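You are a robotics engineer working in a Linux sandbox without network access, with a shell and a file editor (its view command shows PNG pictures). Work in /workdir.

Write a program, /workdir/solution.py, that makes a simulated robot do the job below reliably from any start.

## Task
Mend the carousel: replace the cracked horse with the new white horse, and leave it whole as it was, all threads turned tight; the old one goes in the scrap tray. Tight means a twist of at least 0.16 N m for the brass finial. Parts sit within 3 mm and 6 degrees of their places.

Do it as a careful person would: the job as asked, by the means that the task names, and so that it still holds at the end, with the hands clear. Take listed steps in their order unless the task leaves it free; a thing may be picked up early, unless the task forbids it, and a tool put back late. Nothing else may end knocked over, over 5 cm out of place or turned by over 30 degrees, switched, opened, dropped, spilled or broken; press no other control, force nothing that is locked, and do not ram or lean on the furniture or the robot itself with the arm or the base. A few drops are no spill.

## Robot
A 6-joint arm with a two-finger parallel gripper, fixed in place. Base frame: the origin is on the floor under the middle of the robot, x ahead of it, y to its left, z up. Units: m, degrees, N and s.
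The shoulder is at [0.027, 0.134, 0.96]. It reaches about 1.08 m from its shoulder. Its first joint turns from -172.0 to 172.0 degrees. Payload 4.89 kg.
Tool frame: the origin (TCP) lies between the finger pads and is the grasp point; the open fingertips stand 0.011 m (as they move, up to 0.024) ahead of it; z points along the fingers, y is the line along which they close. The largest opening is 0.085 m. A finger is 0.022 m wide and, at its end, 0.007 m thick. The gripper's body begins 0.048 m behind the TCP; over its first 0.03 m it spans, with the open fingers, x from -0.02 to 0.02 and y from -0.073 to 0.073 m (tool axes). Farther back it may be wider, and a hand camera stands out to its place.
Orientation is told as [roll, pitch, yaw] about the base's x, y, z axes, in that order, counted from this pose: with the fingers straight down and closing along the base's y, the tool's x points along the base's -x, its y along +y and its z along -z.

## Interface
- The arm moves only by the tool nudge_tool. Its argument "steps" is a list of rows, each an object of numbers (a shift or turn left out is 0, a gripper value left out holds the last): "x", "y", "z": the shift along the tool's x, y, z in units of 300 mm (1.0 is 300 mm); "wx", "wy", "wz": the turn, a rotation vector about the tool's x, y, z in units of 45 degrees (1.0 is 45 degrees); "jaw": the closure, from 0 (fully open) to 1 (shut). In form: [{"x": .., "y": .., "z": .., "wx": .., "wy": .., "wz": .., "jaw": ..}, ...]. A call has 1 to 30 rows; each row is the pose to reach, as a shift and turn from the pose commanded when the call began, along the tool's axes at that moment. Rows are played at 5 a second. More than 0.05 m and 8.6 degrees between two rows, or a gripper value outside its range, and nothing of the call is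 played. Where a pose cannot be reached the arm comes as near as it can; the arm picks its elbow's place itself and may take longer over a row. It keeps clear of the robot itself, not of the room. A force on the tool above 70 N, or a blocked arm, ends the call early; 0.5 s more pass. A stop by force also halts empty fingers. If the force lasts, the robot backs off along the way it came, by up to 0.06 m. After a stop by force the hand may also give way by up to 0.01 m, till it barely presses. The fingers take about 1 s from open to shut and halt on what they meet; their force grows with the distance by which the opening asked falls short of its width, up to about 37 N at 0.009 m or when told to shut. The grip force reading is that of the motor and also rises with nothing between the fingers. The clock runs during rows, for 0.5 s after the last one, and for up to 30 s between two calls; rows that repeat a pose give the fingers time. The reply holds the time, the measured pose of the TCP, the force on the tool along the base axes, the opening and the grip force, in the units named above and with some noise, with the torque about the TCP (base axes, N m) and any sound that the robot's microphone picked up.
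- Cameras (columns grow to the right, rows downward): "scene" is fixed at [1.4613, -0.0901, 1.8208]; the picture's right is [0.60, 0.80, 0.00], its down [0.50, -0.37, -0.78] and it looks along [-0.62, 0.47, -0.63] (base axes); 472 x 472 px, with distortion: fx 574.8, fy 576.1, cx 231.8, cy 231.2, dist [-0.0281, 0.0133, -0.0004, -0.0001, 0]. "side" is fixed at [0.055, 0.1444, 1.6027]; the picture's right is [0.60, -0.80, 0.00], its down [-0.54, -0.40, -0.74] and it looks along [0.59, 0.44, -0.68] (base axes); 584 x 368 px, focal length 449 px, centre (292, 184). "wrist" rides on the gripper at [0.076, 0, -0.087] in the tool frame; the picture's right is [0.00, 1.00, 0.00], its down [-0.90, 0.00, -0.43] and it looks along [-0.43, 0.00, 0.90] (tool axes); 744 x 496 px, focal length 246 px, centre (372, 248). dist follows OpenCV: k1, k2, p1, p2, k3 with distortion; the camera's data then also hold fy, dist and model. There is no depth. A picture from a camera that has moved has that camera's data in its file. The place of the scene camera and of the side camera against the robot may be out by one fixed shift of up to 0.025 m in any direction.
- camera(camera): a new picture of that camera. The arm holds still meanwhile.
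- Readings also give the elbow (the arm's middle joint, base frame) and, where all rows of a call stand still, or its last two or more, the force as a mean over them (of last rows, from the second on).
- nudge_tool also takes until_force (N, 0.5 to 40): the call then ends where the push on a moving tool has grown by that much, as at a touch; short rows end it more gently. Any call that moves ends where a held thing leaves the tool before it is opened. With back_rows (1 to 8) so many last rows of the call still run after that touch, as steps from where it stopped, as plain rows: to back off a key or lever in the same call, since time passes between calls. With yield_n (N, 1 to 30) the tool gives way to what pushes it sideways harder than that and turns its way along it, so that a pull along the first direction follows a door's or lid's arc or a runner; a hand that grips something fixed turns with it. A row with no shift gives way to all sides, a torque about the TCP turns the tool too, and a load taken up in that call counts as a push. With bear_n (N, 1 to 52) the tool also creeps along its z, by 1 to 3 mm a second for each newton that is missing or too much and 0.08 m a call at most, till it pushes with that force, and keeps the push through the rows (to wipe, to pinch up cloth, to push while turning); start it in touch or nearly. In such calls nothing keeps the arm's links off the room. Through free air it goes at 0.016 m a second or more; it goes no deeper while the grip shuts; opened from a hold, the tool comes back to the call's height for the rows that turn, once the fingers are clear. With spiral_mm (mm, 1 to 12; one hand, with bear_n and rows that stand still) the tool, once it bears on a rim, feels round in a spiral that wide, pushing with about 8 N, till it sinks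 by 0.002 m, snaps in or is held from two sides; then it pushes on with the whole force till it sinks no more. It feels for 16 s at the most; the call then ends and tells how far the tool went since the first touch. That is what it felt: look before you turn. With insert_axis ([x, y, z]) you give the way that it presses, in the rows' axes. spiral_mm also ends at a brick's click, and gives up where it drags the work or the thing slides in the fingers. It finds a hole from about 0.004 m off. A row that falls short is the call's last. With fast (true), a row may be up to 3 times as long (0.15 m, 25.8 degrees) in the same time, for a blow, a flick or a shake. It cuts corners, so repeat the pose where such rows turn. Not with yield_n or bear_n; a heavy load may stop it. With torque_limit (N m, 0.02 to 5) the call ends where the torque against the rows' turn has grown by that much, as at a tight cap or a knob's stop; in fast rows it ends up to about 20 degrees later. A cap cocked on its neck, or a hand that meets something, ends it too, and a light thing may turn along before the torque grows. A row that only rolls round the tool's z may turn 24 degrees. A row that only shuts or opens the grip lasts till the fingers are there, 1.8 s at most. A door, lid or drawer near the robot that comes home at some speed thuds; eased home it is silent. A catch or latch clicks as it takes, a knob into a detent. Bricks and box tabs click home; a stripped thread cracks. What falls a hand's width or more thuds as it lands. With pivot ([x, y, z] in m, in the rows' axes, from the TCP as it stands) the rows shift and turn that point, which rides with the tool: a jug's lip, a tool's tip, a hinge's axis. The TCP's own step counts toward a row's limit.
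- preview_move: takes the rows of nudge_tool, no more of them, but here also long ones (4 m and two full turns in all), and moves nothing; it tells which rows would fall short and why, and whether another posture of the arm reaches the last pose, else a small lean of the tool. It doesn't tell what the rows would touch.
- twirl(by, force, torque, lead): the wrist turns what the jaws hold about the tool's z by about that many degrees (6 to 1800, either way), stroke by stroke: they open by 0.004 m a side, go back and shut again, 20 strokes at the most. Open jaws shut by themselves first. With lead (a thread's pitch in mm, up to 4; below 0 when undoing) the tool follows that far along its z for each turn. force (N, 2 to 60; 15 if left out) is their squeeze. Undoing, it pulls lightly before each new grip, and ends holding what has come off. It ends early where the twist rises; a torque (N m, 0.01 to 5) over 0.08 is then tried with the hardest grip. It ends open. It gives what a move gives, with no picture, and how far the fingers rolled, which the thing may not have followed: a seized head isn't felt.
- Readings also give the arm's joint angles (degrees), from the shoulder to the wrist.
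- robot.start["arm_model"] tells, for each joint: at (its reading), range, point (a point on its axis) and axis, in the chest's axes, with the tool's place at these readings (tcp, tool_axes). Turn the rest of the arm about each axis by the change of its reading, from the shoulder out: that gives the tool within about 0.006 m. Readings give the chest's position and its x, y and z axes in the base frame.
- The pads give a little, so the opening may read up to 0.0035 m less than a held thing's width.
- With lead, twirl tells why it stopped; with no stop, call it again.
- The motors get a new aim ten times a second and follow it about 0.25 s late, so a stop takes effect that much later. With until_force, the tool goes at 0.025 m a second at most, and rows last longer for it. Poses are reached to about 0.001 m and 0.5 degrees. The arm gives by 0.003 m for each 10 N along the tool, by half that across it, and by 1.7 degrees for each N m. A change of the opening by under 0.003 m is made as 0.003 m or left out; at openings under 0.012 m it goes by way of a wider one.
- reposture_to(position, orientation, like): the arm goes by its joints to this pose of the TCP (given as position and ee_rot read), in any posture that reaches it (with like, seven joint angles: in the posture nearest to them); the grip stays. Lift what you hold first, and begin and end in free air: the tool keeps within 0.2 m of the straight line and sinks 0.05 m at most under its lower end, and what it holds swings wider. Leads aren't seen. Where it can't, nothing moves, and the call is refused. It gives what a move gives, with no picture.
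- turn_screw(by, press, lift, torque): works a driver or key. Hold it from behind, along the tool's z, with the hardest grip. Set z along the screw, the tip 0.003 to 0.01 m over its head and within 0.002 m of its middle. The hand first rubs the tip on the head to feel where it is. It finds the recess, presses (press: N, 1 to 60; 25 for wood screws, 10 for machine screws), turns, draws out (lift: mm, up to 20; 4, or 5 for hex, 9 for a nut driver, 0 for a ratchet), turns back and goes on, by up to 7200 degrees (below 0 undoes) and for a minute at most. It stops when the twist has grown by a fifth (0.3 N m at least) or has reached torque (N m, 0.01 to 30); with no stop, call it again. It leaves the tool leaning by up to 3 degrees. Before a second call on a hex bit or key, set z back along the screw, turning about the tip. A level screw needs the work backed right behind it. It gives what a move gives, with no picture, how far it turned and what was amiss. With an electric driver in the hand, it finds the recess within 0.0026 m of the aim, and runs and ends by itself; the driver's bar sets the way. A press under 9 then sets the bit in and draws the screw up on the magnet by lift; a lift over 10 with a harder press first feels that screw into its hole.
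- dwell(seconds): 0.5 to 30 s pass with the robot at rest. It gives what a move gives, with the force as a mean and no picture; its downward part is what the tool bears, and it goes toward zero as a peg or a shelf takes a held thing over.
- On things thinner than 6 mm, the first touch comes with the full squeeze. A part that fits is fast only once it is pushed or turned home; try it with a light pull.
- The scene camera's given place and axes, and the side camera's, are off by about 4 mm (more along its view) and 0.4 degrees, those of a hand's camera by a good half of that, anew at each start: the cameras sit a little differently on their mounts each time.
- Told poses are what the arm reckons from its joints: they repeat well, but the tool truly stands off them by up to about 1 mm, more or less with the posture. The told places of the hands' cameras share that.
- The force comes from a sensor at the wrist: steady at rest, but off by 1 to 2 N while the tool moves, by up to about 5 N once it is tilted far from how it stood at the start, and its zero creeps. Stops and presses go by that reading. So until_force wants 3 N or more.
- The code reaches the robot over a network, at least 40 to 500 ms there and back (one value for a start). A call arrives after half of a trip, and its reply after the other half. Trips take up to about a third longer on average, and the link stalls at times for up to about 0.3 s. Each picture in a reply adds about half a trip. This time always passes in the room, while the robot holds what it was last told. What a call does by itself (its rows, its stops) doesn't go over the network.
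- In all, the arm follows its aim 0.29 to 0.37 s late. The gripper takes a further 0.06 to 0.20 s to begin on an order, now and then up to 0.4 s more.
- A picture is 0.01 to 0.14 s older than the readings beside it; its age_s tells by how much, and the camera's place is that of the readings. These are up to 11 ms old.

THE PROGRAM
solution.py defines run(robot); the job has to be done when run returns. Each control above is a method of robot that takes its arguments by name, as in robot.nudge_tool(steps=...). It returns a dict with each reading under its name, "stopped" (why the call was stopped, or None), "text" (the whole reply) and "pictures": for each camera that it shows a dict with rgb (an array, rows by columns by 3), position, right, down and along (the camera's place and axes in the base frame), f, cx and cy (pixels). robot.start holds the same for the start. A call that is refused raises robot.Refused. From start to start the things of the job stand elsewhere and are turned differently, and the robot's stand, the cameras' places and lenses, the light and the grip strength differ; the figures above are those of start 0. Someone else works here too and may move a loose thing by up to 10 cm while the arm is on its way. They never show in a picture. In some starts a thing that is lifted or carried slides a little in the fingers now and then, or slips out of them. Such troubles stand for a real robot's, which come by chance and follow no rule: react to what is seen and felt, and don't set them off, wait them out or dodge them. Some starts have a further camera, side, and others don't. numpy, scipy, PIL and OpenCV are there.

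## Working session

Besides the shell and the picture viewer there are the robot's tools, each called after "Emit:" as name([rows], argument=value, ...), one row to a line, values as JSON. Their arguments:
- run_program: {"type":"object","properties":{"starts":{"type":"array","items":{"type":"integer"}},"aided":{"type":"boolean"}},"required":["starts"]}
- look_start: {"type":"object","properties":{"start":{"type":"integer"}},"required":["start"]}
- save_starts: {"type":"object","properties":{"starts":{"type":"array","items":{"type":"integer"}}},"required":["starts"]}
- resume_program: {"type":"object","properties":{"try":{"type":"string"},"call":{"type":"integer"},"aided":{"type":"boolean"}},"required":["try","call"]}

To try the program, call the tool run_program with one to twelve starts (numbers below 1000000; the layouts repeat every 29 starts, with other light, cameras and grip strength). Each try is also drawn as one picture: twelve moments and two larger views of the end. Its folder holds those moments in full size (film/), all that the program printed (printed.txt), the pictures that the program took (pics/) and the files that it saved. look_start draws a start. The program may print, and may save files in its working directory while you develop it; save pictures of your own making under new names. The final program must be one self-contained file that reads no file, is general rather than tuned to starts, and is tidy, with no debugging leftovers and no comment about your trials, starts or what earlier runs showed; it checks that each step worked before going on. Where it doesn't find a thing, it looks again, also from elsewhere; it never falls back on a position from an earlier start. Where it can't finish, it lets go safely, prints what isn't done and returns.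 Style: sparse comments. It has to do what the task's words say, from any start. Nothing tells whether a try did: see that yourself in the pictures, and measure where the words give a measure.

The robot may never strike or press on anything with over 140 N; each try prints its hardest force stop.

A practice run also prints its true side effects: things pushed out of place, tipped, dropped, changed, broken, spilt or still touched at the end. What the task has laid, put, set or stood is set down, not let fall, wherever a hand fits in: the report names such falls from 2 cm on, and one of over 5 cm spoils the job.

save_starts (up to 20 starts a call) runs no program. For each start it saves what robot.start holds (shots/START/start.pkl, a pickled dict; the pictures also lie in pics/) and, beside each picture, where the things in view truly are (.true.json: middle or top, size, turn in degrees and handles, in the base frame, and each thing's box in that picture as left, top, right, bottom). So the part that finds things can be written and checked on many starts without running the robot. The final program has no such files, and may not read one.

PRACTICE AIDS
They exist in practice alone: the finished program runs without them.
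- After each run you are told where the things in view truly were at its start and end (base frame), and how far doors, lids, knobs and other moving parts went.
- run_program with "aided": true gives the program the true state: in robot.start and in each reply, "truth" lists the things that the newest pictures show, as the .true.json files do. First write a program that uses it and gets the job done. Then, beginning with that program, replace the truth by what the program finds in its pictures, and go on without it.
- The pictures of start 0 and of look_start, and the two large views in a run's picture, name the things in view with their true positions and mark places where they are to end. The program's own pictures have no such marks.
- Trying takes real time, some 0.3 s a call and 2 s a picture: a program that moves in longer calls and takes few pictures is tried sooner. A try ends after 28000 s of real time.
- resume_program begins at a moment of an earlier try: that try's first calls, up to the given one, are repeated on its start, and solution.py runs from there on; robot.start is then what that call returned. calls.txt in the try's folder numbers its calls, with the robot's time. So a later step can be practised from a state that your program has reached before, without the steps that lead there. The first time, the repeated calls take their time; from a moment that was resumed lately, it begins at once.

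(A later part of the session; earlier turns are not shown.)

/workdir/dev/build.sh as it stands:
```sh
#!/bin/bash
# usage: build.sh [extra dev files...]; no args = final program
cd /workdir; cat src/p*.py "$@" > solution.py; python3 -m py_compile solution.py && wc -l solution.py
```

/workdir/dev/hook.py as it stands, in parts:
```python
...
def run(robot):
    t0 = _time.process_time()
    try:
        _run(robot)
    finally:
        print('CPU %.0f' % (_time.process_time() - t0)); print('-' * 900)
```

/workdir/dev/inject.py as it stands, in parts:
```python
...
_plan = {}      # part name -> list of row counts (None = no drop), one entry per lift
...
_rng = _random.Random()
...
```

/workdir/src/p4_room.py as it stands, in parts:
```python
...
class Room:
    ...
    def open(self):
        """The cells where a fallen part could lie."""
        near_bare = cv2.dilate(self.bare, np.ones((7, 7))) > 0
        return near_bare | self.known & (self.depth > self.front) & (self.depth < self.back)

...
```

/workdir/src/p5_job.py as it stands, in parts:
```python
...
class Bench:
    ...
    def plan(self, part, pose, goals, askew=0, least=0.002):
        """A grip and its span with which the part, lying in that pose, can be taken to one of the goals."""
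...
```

```bash
cd /workdir && sed -n 205,275p runs/020_start6/printed.txt | cut -c1-220; grep -E "MOUNT|LAY" runs/020_start6/printed.txt
```

```text
  #158 295.4 close_canopy.take_canopy.go [0.3998, 0.7359, 0.8852] [0.0, -15.0, 34.8] F[0.6, -0.4, -1.3] T0.00 w0.0301 g32 q6 22  
LOOK v30 #159 295.4 close_canopy.look [0.3998, 0.7359, 0.8852] [0.0, -15.0, 34.8]
HAND canopy [405.  739.8 819.6] yaw -27.3 lean 0.1 sup 0.73 moved [ 0.2  1.1 -0.4]  TRUE [0.406, 0.74, 0.848] yaw 3.0 tilt 0 z [0.82, 0.875]
  #160 299.9 close_canopy.carry.go [0.5567, 0.6633, 1.0734] [0.1, -14.8, 53.2] F[0.02, -0.48, -1.29] T-0.01 w0.0301 g33 q6 -10  
LOOK v31 #161 299.9 close_canopy.look [0.5567, 0.6633, 1.0734] [0.1, -14.8, 53.2]
HAND canopy [ 560.1  668.3 1007.8] yaw -8.8 lean 0.2 sup 0.76 moved [-0.  -0.1 -0. ]  TRUE [0.561, 0.669, 1.036] yaw 21.0 tilt 0 z [1.008, 1.064]
  #162 301.6 close_canopy.seat.settle.go [0.5565, 0.6637, 1.0562] [0.1, -14.8, 53.2] F[0.0, -0.3, -1.1] T0.01 w0.0301 g33 q6 -10  
  #163 302.8 close_canopy.seat.settle.go [0.5565, 0.6636, 1.0563] [0.1, -14.8, 53.2] F[0.0, -0.2, -0.9] T0.02 w0.0301 g32 q6 -10  
  #164 303.9 close_canopy.seat.settle.go [0.556, 0.6629, 1.0564] [0.1, -14.8, 53.2] F[0.5, -0.2, -0.6] T0.02 w0.0301 g33 q6 -10  
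  #165 305.1 close_canopy.seat.feel [0.556, 0.6629, 1.0564] [0.1, -14.8, 53.2] F[0.35, -0.45, -0.63] T0.02 w0.0301 g33 q6 -10  
  #166 311.9 close_canopy.seat.touch [0.5565, 0.6636, 0.9996] [0.1, -14.9, 53.2] F[-0.2, -0.7, -1.3] T0.02 w0.0301 g33 q6 -10  
  #167 313.1 close_canopy.seat.touch [0.5558, 0.663, 0.9989] [0.1, -14.9, 53.2] F[0.2, -0.3, 0.7] T0.03 w0.0301 g33 q6 -10 stopped in row 3: TOUCH 
  #168 314.4 close_canopy.seat.feel [0.5558, 0.663, 0.9989] [0.1, -14.9, 53.2] F[0.08, -0.37, 0.74] T0.03 w0.0301 g33 q6 -10  
  #169 315.7 close_canopy.release.jaws [0.5558, 0.663, 0.9989] [0.1, -14.9, 53.2] F[-0.05, -0.44, 0.78] T0.02 w0.0464 g0 q6 -10  
  #170 317.1 close_canopy.release.go [0.551, 0.6564, 1.0279] [0.1, -14.9, 53.2] F[0.3, -0.2, 0.8] T0.00 w0.0464 g0 q6 -10  
LOOK v32 #171 317.1 close_canopy.canopy_sits.look [0.551, 0.6564, 1.0279] [0.1, -14.9, 53.2]
SPOT canopy v32 [559.5 667.9 933.3] yaw -8.9 lean 0.0 sup 0.90  TRUE [0.56, 0.668, 0.961] yaw 21.0 tilt 0 z [0.934, 0.989]
  #172 321.0 screw_on.bring_finial.stand.locate.close_ups.travel.go [0.7194, 0.5167, 0.9183] [0.1, -10.2, 38.1] F[0.2, -0.2, 0.8] T0.00 w0.0464 g0 q6 -10  
LOOK v33 #173 321.0 screw_on.bring_finial.stand.locate.close_ups.look [0.7194, 0.5167, 0.9183] [0.1, -10.2, 38.1]
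  #174 326.1 screw_on.bring_finial.stand.locate.close_ups.travel.go [0.7373, 0.5086, 0.9185] [-0.1, -9.9, 98.0] F[-1.0, -0.3, 0.2] T-0.01 w0.0464 g0 q6 -73  
LOOK v34 #175 326.1 screw_on.bring_finial.stand.locate.close_ups.look [0.7373, 0.5086, 0.9185] [-0.1, -9.9, 98.0]
  #176 333.1 screw_on.bring_finial.stand.locate.close_ups.travel.go [0.7484, 0.5154, 0.918] [0.0, 10.1, -41.9] F[-0.6, -0.2, -0.5] T-0.01 w0.0464 g0 q6 67  
LOOK v35 #177 333.1 screw_on.bring_finial.stand.locate.close_ups.look [0.7484, 0.5154, 0.918] [0.0, 10.1, -41.9]
SIGHTINGS finial ['v33', 'v34', 'v35'] near [734. 528. 810.] 0.72 [734. 528. 815.] lean 1 course 176 | 0.72 [734. 528. 815.] lean 1 course 169  TRUE [0.735, 0.528, 0.815] yaw -139.0 tilt 0 z [0.8, 0.83]
  #178 342.1 screw_on.bring_finial.sight.travel.go [0.7347, 0.5285, 0.8561] [-0.1, 0.0, 38.0] F[-0.6, 0.1, -0.1] T0.00 w0.0464 g0 q6 -9  
LOOK v36 #179 342.1 screw_on.bring_finial.sight.look [0.7347, 0.5285, 0.8561] [-0.1, 0.0, 38.0]
SPOT finial v36 [768.9 592.3 799.9] yaw 146.0 lean 0.0 sup 0.82  TRUE [0.77, 0.593, 0.815] yaw -142.0 tilt 0 z [0.8, 0.83]
Could not screw the finial tight: a pose is out of reach.
  #180 345.1 recover.feel [0.7346, 0.5285, 0.8562] [-0.1, 0.0, 38.0] F[-0.53, 0.0, 0.0] T0.00 w0.0464 g0 q6 -9  
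  #181 346.0 recover.jaws [0.7346, 0.5285, 0.8562] [-0.1, 0.0, 38.0] F[-0.54, 0.01, 0.0] T0.01 w0.0464 g0 q6 -9  
  #182 347.6 recover.go [0.7347, 0.5284, 0.876] [-0.1, 0.0, 38.0] F[-0.9, -0.4, -0.1] T-0.02 w0.0464 g0 q6 -9  
  #183 351.0 screw_on.bring_finial.stand.locate.close_ups.travel.go [0.6617, 0.502, 1.052] [0.2, -30.0, 39.7] F[0.4, -0.5, 1.9] T0.06 w0.0464 g0 q6 -10  
LOOK v37 #184 351.0 screw_on.bring_finial.stand.locate.close_ups.look [0.6617, 0.502, 1.052] [0.2, -30.0, 39.7]
  #185 354.4 screw_on.bring_finial.stand.locate.close_ups.travel.go [0.6286, 0.5923, 1.0527] [0.1, -30.0, -0.1] F[1.0, -0.8, 2.2] T0.07 w0.0464 g0 q6 38  
LOOK v38 #186 354.4 screw_on.bring_finial.stand.locate.close_ups.look [0.6286, 0.5923, 1.0527] [0.1, -30.0, -0.1]
  #187 359.4 screw_on.bring_finial.stand.locate.close_ups.travel.go [0.7593, 0.5383, 0.9049] [0.0, -30.0, 80.0] F[-0.3, 0.1, 1.0] T-0.01 w0.0464 g0 q6 -54  
LOOK v39 #188 359.4 screw_on.bring_finial.stand.locate.close_ups.look [0.7593, 0.5383, 0.9049] [0.0, -30.0, 80.0]
SIGHTINGS finial ['v37', 'v38', 'v39'] near [769. 592. 810.] 0.72 [769. 592. 815.] lean 6 course -117 | 0.72 [769. 592. 815.] lean 6 course -119  TRUE [0.77, 0.593, 0.815] yaw -142.0 tilt 0 z [0.8, 0.83]
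  #189 368.1 screw_on.bring_finial.stand.pick_up.travel.go [0.7599, 0.5731, 0.8548] [0.0, -30.2, 63.5] F[0.0, -0.3, 1.1] T0.01 w0.0392 g0 q6 -34  
  #190 369.3 screw_on.bring_finial.stand.pick_up.grip.settle.go [0.7619, 0.5773, 0.8456] [0.0, -30.1, 63.5] F[0.0, -0.2, 1.4] T0.02 w0.0392 g0 q6 -33  
  #191 371.3 screw_on.bring_finial.stand.pick_up.grip.touch [0.7662, 0.5861, 0.8282] [0.0, -30.1, 63.4] F[0.2, -0.3, 0.9] T0.03 w0.0392 g0 q6 -33  
  #192 372.9 screw_on.bring_finial.stand.pick_up.grip.jaws [0.7662, 0.5861, 0.8283] [0.0, -30.1, 63.5] F[-0.01, -0.49, 0.91] T0.02 w0.0253 g33 q6 -33  
  #193 374.5 screw_on.bring_finial.stand.pick_up.go [0.7663, 0.586, 0.8406] [0.0, -30.1, 63.4] F[-0.1, 0.0, 0.0] T-0.02 w0.0253 g33 q6 -33  
LAY finial [419.7 738.4 800. ] yaw 130.6 lean 0.0 sup -1.00 course -130
  #194 382.9 screw_on.bring_finial.stand.lay.carry.go [0.4165, 0.7342, 0.8545] [0.2, -24.1, 50.3] F[0.6, 0.1, 0.9] T0.03 w0.0253 g33 q6 4  
LOOK v40 #195 382.9 screw_on.bring_finial.stand.lay.look [0.4165, 0.7342, 0.8545] [0.2, -24.1, 50.3]
HAND finial [419.9 738.5 825.2] yaw 130.9 lean 0.2 sup -1.00 moved [0. 0. 0.]  TRUE [0.421, 0.739, 0.841] yaw -156.0 tilt 6 z [0.824, 0.857]
  #196 384.3 screw_on.bring_finial.stand.lay.go [0.4167, 0.7342, 0.8427] [0.2, -24.1, 50.3] F[0.3, 0.0, 1.0] T0.03 w0.0253 g33 q6 4  
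  #197 386.9 screw_on.bring_finial.stand.lay.touch [0.4163, 0.7343, 0.83] [0.2, -24.0, 49.8] F[0.5, -0.5, 0.8] T0.06 w0.0253 g33 q6 5 stopped in row 10: TOUCH 
  #198 388.3 screw_on.bring_finial.stand.lay.release.jaws [0.4163, 0.7343, 0.83] [0.2, -24.0, 49.8] F[0.38, -0.39, 1.11] T0.04 w0.0413 g0 q6 5  
  #199 389.9 screw_on.bring_finial.stand.lay.release.go [0.4082, 0.7256, 0.8576] [0.2, -24.1, 49.8] F[0.0, -0.4, 0.7] T0.00 w0.0413 g0 q6 5  
  #200 391.6 screw_on.bring_finial.stand.locate.close_ups.travel.go [0.4111, 0.7209, 0.9186] [0.0, -10.2, 64.1] F[-0.2, -0.5, 0.3] T-0.01 w0.0451 g0 q6 -10  
LOOK v41 #201 391.6 screw_on.bring_finial.stand.locate.close_ups.look [0.4111, 0.7209, 0.9186] [0.0, -10.2, 64.1]
  #202 396.6 screw_on.bring_finial.stand.locate.close_ups.travel.go [0.4007, 0.7371, 0.9186] [0.1, -10.1, 3.9] F[-0.5, -0.7, 1.4] T0.02 w0.0451 g0 q6 54  
LOOK v42 #203 396.6 screw_on.bring_finial.stand.locate.close_ups.look [0.4007, 0.7371, 0.9186] [0.1, -10.1, 3.9]
  #204 403.2 screw_on.bring_finial.stand.locate.close_ups.travel.go [0.4307, 0.7228, 0.9183] [-0.2, -10.1, 124.0] F[-0.8, -0.4, -0.1] T-0.01 w0.0451 g0 q6 -73  
LOOK v43 #205 403.2 screw_on.bring_finial.stand.locate.close_ups.look [0.4307, 0.7228, 0.9183] [-0.2, -10.1, 124.0]
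SIGHTINGS finial ['v41', 'v42', 'v43'] near [420. 739. 810.] 0.71 [419. 738. 815.] lean 1 course -154 | 0.71 [419. 738. 815.] lean 1 course -153  TRUE [0.42, 0.739, 0.815] yaw -155.0 tilt 0 z [0.8, 0.83]
  #206 411.9 screw_on.bring_finial.sight.travel.go [0.4197, 0.7383, 0.8555] [-0.1, -0.1, 64.1] F[-0.4, -0.6, 0.8] T0.00 w0.0451 g0 q6 -10  
LOOK v44 #207 411.9 screw_on.bring_finial.sight.look [0.4197, 0.7383, 0.8555] [-0.1, -0.1, 64.1]
SPOT finial v44 [419.5 738.3 800.2] yaw 169.3 lean 0.0 sup 0.92  TRUE [0.42, 0.739, 0.815] yaw -155.0 tilt 0 z [0.8, 0.83]
  #208 413.3 screw_on.bring_finial.grip.settle.go [0.42, 0.7384, 0.8462] [-0.1, -0.1, 64.1] F[-0.5, -0.1, 0.5] T0.00 w0.0451 g0 q6 -10  
  #209 415.3 screw_on.bring_finial.grip.touch [0.4196, 0.7384, 0.8259] [-0.1, -0.1, 64.1] F[-0.1, -0.5, 1.0] T0.01 w0.0451 g0 q6 -10  
  #210 416.8 screw_on.bring_finial.grip.jaws [0.4196, 0.7384, 0.826] [-0.1, -0.1, 64.1] F[-0.32, -0.34, 0.91] T0.02 w0.0248 g32 q6 -10  
  #211 418.4 screw_on.bring_finial.go [0.4199, 0.7384, 0.8378] [-0.1, -0.1, 64.1] F[-0.3, -0.1, -0.7] T-0.02 w0.0248 g33 q6 -10  
  #212 422.7 screw_on.bring_finial.carry.go [0.5597, 0.6677, 1.0359] [0.1, 0.2, 64.1] F[-0.77, -0.8, -0.34] T-0.01 w0.0248 g32 q6 -20  
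LOOK v45 #213 422.7 screw_on.bring_finial.look [0.5597, 0.6677, 1.0359] [0.1, 0.2, 64.1]
HAND finial [ 559.5  667.5 1010.1] yaw 169.3 lean 0.4 sup -1.00 moved [0. 0. 0.]  TRUE [0.56, 0.668, 1.025] yaw -155.0 tilt 0 z [1.01, 1.04]
SPOT canopy v45 [559.6 667.9 933.6] yaw -8.8 lean 0.0 sup 0.80  TRUE [0.56, 0.668, 0.961] yaw 21.0 tilt 0 z [0.934, 0.989]
  #214 424.1 screw_on.bring_finial.seat.settle.go [0.5596, 0.6678, 1.026] [0.1, 0.2, 64.1] F[-0.7, -0.6, -0.3] T0.00 w0.0248 g33 q6 -20  
  #215 425.2 screw_on.bring_finial.seat.feel [0.5597, 0.6679, 1.026] [0.1, 0.2, 64.1] F[-0.72, -0.43, -0.35] T0.00 w0.0248 g33 q6 -20  
MOUNT [ 0.2  -1.94  2.4 ] [0.12 0.04 0.21] [559.7 668.4 933.4] yaw -8.8 lean 0.0 sup 0.83 facing 90.0 front 0.428 back 0.843
LAY finial [734.7 528.4 800. ] yaw 0.3 lean 0.0 sup -1.00 course 0
LAY canopy [404.7 738.4 800. ] yaw -27.0 lean 0.0 sup -1.00 course 0
LAY cracked horse [372.3 621.3 807.1] yaw 162.2 lean 80.0 sup -1.00 course -108
LAY finial [419.7 738.4 800. ] yaw 130.6 lean 0.0 sup -1.00 course -130
```

```bash
cd /workdir && cat > dev/mkplan.sh <<'E'
#!/bin/bash
# usage: mkplan.sh seed "python dict expr using r(a,b)"
cat > /workdir/dev/plan.py <<F

_run1 = run
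def run(robot):
    _rng.seed(str(robot.start['position']) + str(robot.start['pictures']['scene']['position']) + '$1')
    r = _rng.randint
    _plan.update($2)
    print('PLAN', _plan)
    _run1(robot)
F
/workdir/dev/build.sh dev/hook.py dev/inject.py dev/plan.py
E
chmod +x dev/mkplan.sh
python3 - <<'E'
s=open('/workdir/dev/hook.py').read()
s=s.replace("print('-' * 900)","print(' ' * 2600 + '.')")
open('/workdir/dev/hook.py','w').write(s)
E
dev/mkplan.sh a "{'canopy': [r(9,20)]}"
```

```text
1991 solution.py
```

Emit:
run_program(starts=[1,3,5,7,10,12,14,15], aided=true)

```text
start 1: the program ran to its end; ended at 768 s after 350 calls; force stops 0; side effects: none; picture: runs/021_start1/film.png
truly, at the start (base frame, m): carousel base middle [0.474, 0.638, 0.899], turned 10.0 degrees; white horse middle [0.664, 0.503, 0.855], turned 13.0 degrees; white horse middle [0.523, 0.647, 0.891], turned 100.0 degrees; white horse middle [0.465, 0.687, 0.891], turned -170.0 degrees; white horse middle [0.425, 0.628, 0.891], turned -80.0 degrees; striped canopy middle [0.474, 0.638, 0.961], turned 10.0 degrees; brass finial middle [0.474, 0.638, 1.004], turned 10.0 degrees; cracked horse middle [0.483, 0.589, 0.891], turned 10.0 degrees; scrap tray top [0.255, 0.565, 0.804], turned 0.0 degrees
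truly, at the end (base frame, m): carousel base middle [0.474, 0.637, 0.899], turned 10.0 degrees; white horse middle [0.484, 0.588, 0.891], turned 9.0 degrees; white horse middle [0.523, 0.647, 0.891], turned 100.0 degrees; white horse middle [0.465, 0.686, 0.891], turned -170.0 degrees; white horse middle [0.425, 0.628, 0.891], turned -80.0 degrees; striped canopy middle [0.474, 0.637, 0.961], turned 130.0 degrees; brass finial middle [0.474, 0.637, 1.004], turned -170.0 degrees; cracked horse middle [0.249, 0.555, 0.811], turned -28.0 degrees; scrap tray top [0.252, 0.557, 0.804], turned 0.0 degrees; scrap tray middle [0.252, 0.557, 0.817], turned 0.0 degrees; wooden block middle [0.663, 0.503, 0.808], turned 13.0 degrees
truly, parts that move: top wrapping sideboard drawer slides from 0 (shut) to 308 (open) mm: 0 at the start, 0 to 0 on the way, 0 at the end; middle wrapping sideboard drawer slides from 0 (shut) to 308 (open) mm: 0 at the start, 0 to 0 on the way, 0 at the end
                                                                                                                                                                                                                                                                                                                                                                                                                                                                                                                                                                                                                                                                                                                                                                                                                                                                                                                                                                                                                                                                                                                                                                                                                                                                                                                                                                                                                                                          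                                                                                                                                                                                                                                                                                                                                                                                                                                                                                                                                                                                                                                                                                                                                                                                                                                                                                                                                                                                                                                                                                                                                        .

start 3: the program ran to its end; ended at 587 s after 297 calls; force stops 0; side effects: none; picture: runs/021_start3/film.png
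truly, at the start (base frame, m): carousel base middle [0.535, 0.653, 0.899], turned -1.0 degrees; white horse middle [0.747, 0.613, 0.855], turned -30.0 degrees; white horse middle [0.585, 0.653, 0.891], turned 89.0 degrees; white horse middle [0.485, 0.653, 0.891], turned -91.0 degrees; striped canopy middle [0.535, 0.653, 0.961], turned -1.0 degrees; brass finial middle [0.535, 0.653, 1.004], turned -1.0 degrees; cracked horse middle [0.535, 0.603, 0.891], turned -1.0 degrees; scrap tray top [0.305, 0.665, 0.804], turned 0.0 degrees
truly, at the end (base frame, m): carousel base middle [0.535, 0.654, 0.899], turned -1.0 degrees; white horse middle [0.536, 0.604, 0.891], turned -1.0 degrees; white horse middle [0.585, 0.654, 0.891], turned 89.0 degrees; striped canopy middle [0.536, 0.654, 0.961], turned 59.0 degrees; brass finial middle [0.535, 0.654, 1.004], turned 64.0 degrees; cracked horse middle [0.297, 0.668, 0.811], turned -120.0 degrees; scrap tray top [0.305, 0.665, 0.804], turned 0.0 degrees; scrap tray middle [0.305, 0.665, 0.817], turned 0.0 degrees
truly, parts that move: top wrapping sideboard drawer slides from 0 (shut) to 308 (open) mm: 0 at the start, 0 to 0 on the way, 0 at the end; middle wrapping sideboard drawer slides from 0 (shut) to 308 (open) mm: 0 at the start, 0 to 0 on the way, 0 at the end
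                                                                                                                                                                                                                                                                                                                                                                                                                                                                                                                                                                                                                                                                                                                                                                                                                                                                                                                                                                                                                                                                                                                                                                                                                                                                                                                                                                                                                                                                                                                                                                                                                                                                                                                                                                                                                                                                                                                                                                                                                                                                                                                                                                                                                                                                                                                                                                                                                                                                                                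                                                                                                  .

start 5: the program ran to its end; ended at 997 s after 431 calls; force stops 0; side effects: none; picture: runs/021_start5/film.png
truly, at the start (base frame, m): carousel base middle [0.47, 0.58, 0.899], turned 9.0 degrees; white horse middle [0.62, 0.542, 0.855], turned -11.0 degrees; white horse middle [0.519, 0.588, 0.891], turned 99.0 degrees; white horse middle [0.461, 0.629, 0.891], turned -171.0 degrees; white horse middle [0.42, 0.571, 0.891], turned -81.0 degrees; striped canopy middle [0.47, 0.58, 0.961], turned 9.0 degrees; brass finial middle [0.47, 0.58, 1.004], turned 9.0 degrees; cracked horse middle [0.478, 0.53, 0.891], turned 9.0 degrees; scrap tray top [0.255, 0.565, 0.804], turned 0.0 degrees
truly, at the end (base frame, m): carousel base middle [0.466, 0.572, 0.899], turned 15.0 degrees; white horse middle [0.481, 0.524, 0.891], turned 15.0 degrees; white horse middle [0.514, 0.586, 0.891], turned 105.0 degrees; white horse middle [0.452, 0.62, 0.891], turned -165.0 degrees; white horse middle [0.418, 0.558, 0.891], turned -75.0 degrees; striped canopy middle [0.467, 0.571, 0.961], turned -171.0 degrees; brass finial middle [0.466, 0.572, 1.004], turned -160.0 degrees; cracked horse middle [0.249, 0.527, 0.811], turned -4.0 degrees; scrap tray top [0.248, 0.536, 0.804], turned -10.0 degrees; scrap tray middle [0.248, 0.536, 0.817], turned -10.0 degrees; wooden block middle [0.619, 0.542, 0.808], turned -11.0 degrees
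truly, parts that move: top wrapping sideboard drawer slides from 0 (shut) to 308 (open) mm: 0 at the start, 0 to 0 on the way, 0 at the end; middle wrapping sideboard drawer slides from 0 (shut) to 308 (open) mm: 0 at the start, 0 to 0 on the way, 0 at the end
                                                                                                                                                                                                                                                                                                                                                                                                                                                                                                                                                                                                                                                                                                                                                                                                                                                                                                                                                                                                                                                                                                                                                                                                                                                                                                                                                                                                                                                                                                                                                                                                                                                                                                                                                                                                                                                                                                                                                                                                                                                                                                                                                                                                                          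                                                                                                                                                                                                                                                                                                                                                                        .

start 7: the program ran to its end; ended at 684 s after 255 calls; force stops 0; side effects: none; picture: runs/021_start7/film.png
truly, at the start (base frame, m): carousel base middle [0.59, 0.6, 0.899], turned 8.0 degrees; white horse middle [0.781, 0.551, 0.855], turned -25.0 degrees; white horse middle [0.639, 0.608, 0.891], turned 98.0 degrees; white horse middle [0.581, 0.649, 0.891], turned -172.0 degrees; white horse middle [0.54, 0.592, 0.891], turned -82.0 degrees; striped canopy middle [0.59, 0.6, 0.961], turned 8.0 degrees; brass finial middle [0.59, 0.6, 1.004], turned 8.0 degrees; cracked horse middle [0.598, 0.55, 0.891], turned 8.0 degrees; scrap tray top [0.355, 0.615, 0.804], turned 0.0 degrees
truly, at the end (base frame, m): carousel base middle [0.59, 0.6, 0.899], turned 8.0 degrees; white horse middle [0.781, 0.551, 0.855], turned -25.0 degrees; white horse middle [0.639, 0.608, 0.891], turned 98.0 degrees; white horse middle [0.582, 0.649, 0.891], turned -172.0 degrees; white horse middle [0.54, 0.591, 0.891], turned -82.0 degrees; striped canopy middle [0.59, 0.6, 0.961], turned 6.0 degrees; brass finial middle [0.404, 0.759, 0.815], turned -150.0 degrees; cracked horse middle [0.598, 0.55, 0.891], turned 8.0 degrees; scrap tray top [0.355, 0.615, 0.804], turned 0.0 degrees; scrap tray middle [0.355, 0.615, 0.817], turned 0.0 degrees
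truly, parts that move: top wrapping sideboard drawer slides from 0 (shut) to 308 (open) mm: 0 at the start, 0 to 0 on the way, 0 at the end
                                                                                                                                                                                                                                                                                                                                                                                                                                                                                                                                                                                                                                                                                                                                                                                                                                                                                                                                                                                                                                                                                                                                                                                                                                                                                                                                                                                                                                                                                                                                                                                                                                                                                                                                                                                                                                                                                                                                                                                                                                                                                                                                                                                                                                                                                                                                                   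                                                                                                                                                                                                                                               .

start 10: the program ran to its end; ended at 1155 s after 508 calls; force stops 0; side effects: carousel finial on the floor; picture: runs/021_start10/film.png
truly, at the start (base frame, m): carousel base middle [0.475, 0.674, 0.899], turned 20.0 degrees; white horse middle [0.649, 0.604, 0.855], turned -34.0 degrees; white horse middle [0.522, 0.692, 0.891], turned 110.0 degrees; white horse middle [0.457, 0.72, 0.891], turned -160.0 degrees; white horse middle [0.428, 0.656, 0.891], turned -70.0 degrees; striped canopy middle [0.475, 0.674, 0.961], turned 20.0 degrees; brass finial middle [0.475, 0.674, 1.004], turned 20.0 degrees; cracked horse middle [0.493, 0.627, 0.891], turned 20.0 degrees; scrap tray top [0.255, 0.665, 0.804], turned 0.0 degrees
truly, at the end (base frame, m): carousel base middle [0.475, 0.674, 0.899], turned 20.0 degrees; white horse middle [0.493, 0.627, 0.891], turned 20.0 degrees; white horse middle [0.522, 0.692, 0.891], turned 110.0 degrees; white horse middle [0.457, 0.72, 0.891], turned -160.0 degrees; white horse middle [0.429, 0.655, 0.891], turned -70.0 degrees; striped canopy middle [0.475, 0.675, 0.961], turned -100.0 degrees; brass finial middle [0.141, 0.554, 0.013], turned -128.0 degrees; cracked horse middle [0.235, 0.625, 0.811], turned 1.0 degrees; scrap tray top [0.232, 0.634, 0.804], turned -5.0 degrees; scrap tray middle [0.232, 0.634, 0.817], turned -5.0 degrees; wooden block middle [0.648, 0.605, 0.808], turned -34.0 degrees
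truly, parts that move: top wrapping sideboard drawer slides from 0 (shut) to 308 (open) mm: 0 at the start, 0 to 0 on the way, 0 at the end; right wrapping sideboard door turns from 0 (shut) to 108 (open) degrees: 0 at the start, 0 to 0 on the way, 0 at the end
                                                                                                                                                                                                                                                                                                                                                                                                                                                                                                                                                                                                                                                                                                                                                                                                                                                                                                                                                                                                                                                                                                                                                                                                                                                                                                                                                                                                                                                                                                                                                                                                                                                                                                                                                                                                                                                                                                                                                                                                                                                                                                                                                                                                                         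                                                                                                                                                                                                                                                                                                                                                                         .

start 12: the program ran to its end; ended at 1094 s after 457 calls; force stops 0; side effects: carousel finial on the floor; picture: runs/021_start12/film.png
truly, at the start (base frame, m): carousel base middle [0.475, 0.643, 0.899], turned 13.0 degrees; white horse middle [0.677, 0.521, 0.855], turned 18.0 degrees; white horse middle [0.523, 0.655, 0.891], turned 103.0 degrees; white horse middle [0.426, 0.631, 0.891], turned -77.0 degrees; striped canopy middle [0.475, 0.643, 0.961], turned 13.0 degrees; brass finial middle [0.475, 0.643, 1.004], turned 13.0 degrees; cracked horse middle [0.487, 0.595, 0.891], turned 13.0 degrees; scrap tray top [0.255, 0.565, 0.804], turned 0.0 degrees; scrap tray middle [0.255, 0.565, 0.817], turned 0.0 degrees
truly, at the end (base frame, m): carousel base middle [0.475, 0.643, 0.899], turned 13.0 degrees; white horse middle [0.487, 0.595, 0.891], turned 12.0 degrees; white horse middle [0.523, 0.655, 0.891], turned 103.0 degrees; striped canopy middle [0.475, 0.643, 0.961], turned 12.0 degrees; brass finial middle [1.946, 0.834, 0.013], turned -107.0 degrees; cracked horse middle [0.252, 0.558, 0.811], turned -27.0 degrees; scrap tray top [0.255, 0.565, 0.804], turned 0.0 degrees; scrap tray middle [0.255, 0.565, 0.817], turned 0.0 degrees
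truly, parts that move: top wrapping sideboard drawer slides from 0 (shut) to 308 (open) mm: 0 at the start, 0 to 0 on the way, 0 at the end; middle wrapping sideboard drawer slides from 0 (shut) to 308 (open) mm: 0 at the start, 0 to 0 on the way, 0 at the end
                                                                                                                                                                                                                                                                                                                                                                                                                                                                                                                                                                                                                                                                                                                                                                                                                                                                                                                                                                                                                                                                                                                                                                                                                                                                                                                                                                                                                                                                                                                                                                                                                                                                                                                                                                                                                                                                                                                                                                                                                                                                                                                                                                                                                          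                                                                                                                                                                                                                                                                                                                                                                        .

start 14: the program ran to its end; ended at 566 s after 281 calls; force stops 0; side effects: none; picture: runs/021_start14/film.png
truly, at the start (base frame, m): carousel base middle [0.517, 0.594, 0.899], turned 4.0 degrees; white horse middle [0.749, 0.622, 0.855], turned -5.0 degrees; white horse middle [0.567, 0.598, 0.891], turned 94.0 degrees; white horse middle [0.512, 0.644, 0.891], turned -176.0 degrees; white horse middle [0.467, 0.59, 0.891], turned -86.0 degrees; striped canopy middle [0.517, 0.594, 0.961], turned 4.0 degrees; brass finial middle [0.517, 0.594, 1.004], turned 4.0 degrees; cracked horse middle [0.521, 0.544, 0.891], turned 4.0 degrees; scrap tray top [0.305, 0.615, 0.804], turned 0.0 degrees
truly, at the end (base frame, m): carousel base middle [0.516, 0.594, 0.899], turned 4.0 degrees; white horse middle [0.521, 0.544, 0.891], turned 4.0 degrees; white horse middle [0.566, 0.598, 0.891], turned 94.0 degrees; white horse middle [0.512, 0.644, 0.891], turned -176.0 degrees; white horse middle [0.467, 0.59, 0.891], turned -86.0 degrees; striped canopy middle [0.516, 0.594, 0.961], turned 4.0 degrees; brass finial middle [0.516, 0.594, 1.004], turned -177.0 degrees; cracked horse middle [0.299, 0.608, 0.811], turned -35.0 degrees; scrap tray top [0.305, 0.614, 0.804], turned 0.0 degrees; scrap tray middle [0.305, 0.614, 0.817], turned 0.0 degrees
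truly, parts that move: top wrapping sideboard drawer slides from 0 (shut) to 308 (open) mm: 0 at the start, 0 to 0 on the way, 0 at the end; middle wrapping sideboard drawer slides from 0 (shut) to 308 (open) mm: 0 at the start, 0 to 0 on the way, 0 at the end
                                                                                                                                                                                                                                                                                                                                                                                                                                                                                                                                                                                                                                                                                                                                                                                                                                                                                                                                                                                                                                                                                                                                                                                                                                                                                                                                                                                                                                                                                                                                                                                                                                                                                                                                                                                                                                                                                                                                                                                                                                                                                                                                                                                                                          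                                                                                                                                                                                                                                                                                                                                                                        .

start 15: the program ran to its end; ended at 575 s after 266 calls; force stops 0; side effects: none; picture: runs/021_start15/film.png
truly, at the start (base frame, m): carousel base middle [0.424, 0.555, 0.899], turned 14.0 degrees; white horse middle [0.591, 0.492, 0.855], turned 2.0 degrees; white horse middle [0.472, 0.568, 0.891], turned 104.0 degrees; white horse middle [0.411, 0.603, 0.891], turned -166.0 degrees; white horse middle [0.376, 0.542, 0.891], turned -76.0 degrees; striped canopy middle [0.424, 0.555, 0.961], turned 14.0 degrees; brass finial middle [0.424, 0.555, 1.004], turned 14.0 degrees; cracked horse middle [0.437, 0.507, 0.891], turned 14.0 degrees; scrap tray top [0.205, 0.565, 0.804], turned 0.0 degrees
truly, at the end (base frame, m): carousel base middle [0.424, 0.555, 0.899], turned 14.0 degrees; white horse middle [0.437, 0.507, 0.891], turned 13.0 degrees; white horse middle [0.472, 0.568, 0.891], turned 104.0 degrees; white horse middle [0.41, 0.603, 0.891], turned -166.0 degrees; white horse middle [0.375, 0.542, 0.891], turned -76.0 degrees; striped canopy middle [0.424, 0.556, 0.961], turned -46.0 degrees; brass finial middle [0.424, 0.555, 1.004], turned -156.0 degrees; cracked horse middle [0.202, 0.558, 0.811], turned -25.0 degrees; scrap tray top [0.205, 0.565, 0.804], turned 0.0 degrees; scrap tray middle [0.205, 0.565, 0.817], turned 0.0 degrees; wooden block middle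 [0.59, 0.492, 0.808], turned 2.0 degrees
truly, parts that move: top wrapping sideboard drawer slides from 0 (shut) to 308 (open) mm: 0 at the start, 0 to 0 on the way, 0 at the end; middle wrapping sideboard drawer slides from 0 (shut) to 308 (open) mm: 0 at the start, 0 to 0 on the way, 0 at the end
                                                                                                                                                                                                                                                                                                                                                                                                                                                                                                                                                                                                                                                                                                                                                                                                                                                                                                                                                                                                                                                                                                                                                                                                                                                                                                                                                                                                                                                                                                                                                                                                                                                                                                                                                                                                                                                                                                                                                                                                                                                                                                                                                                                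                                                                                                                                                                                                                                                                                                                                                                                                                  .
```

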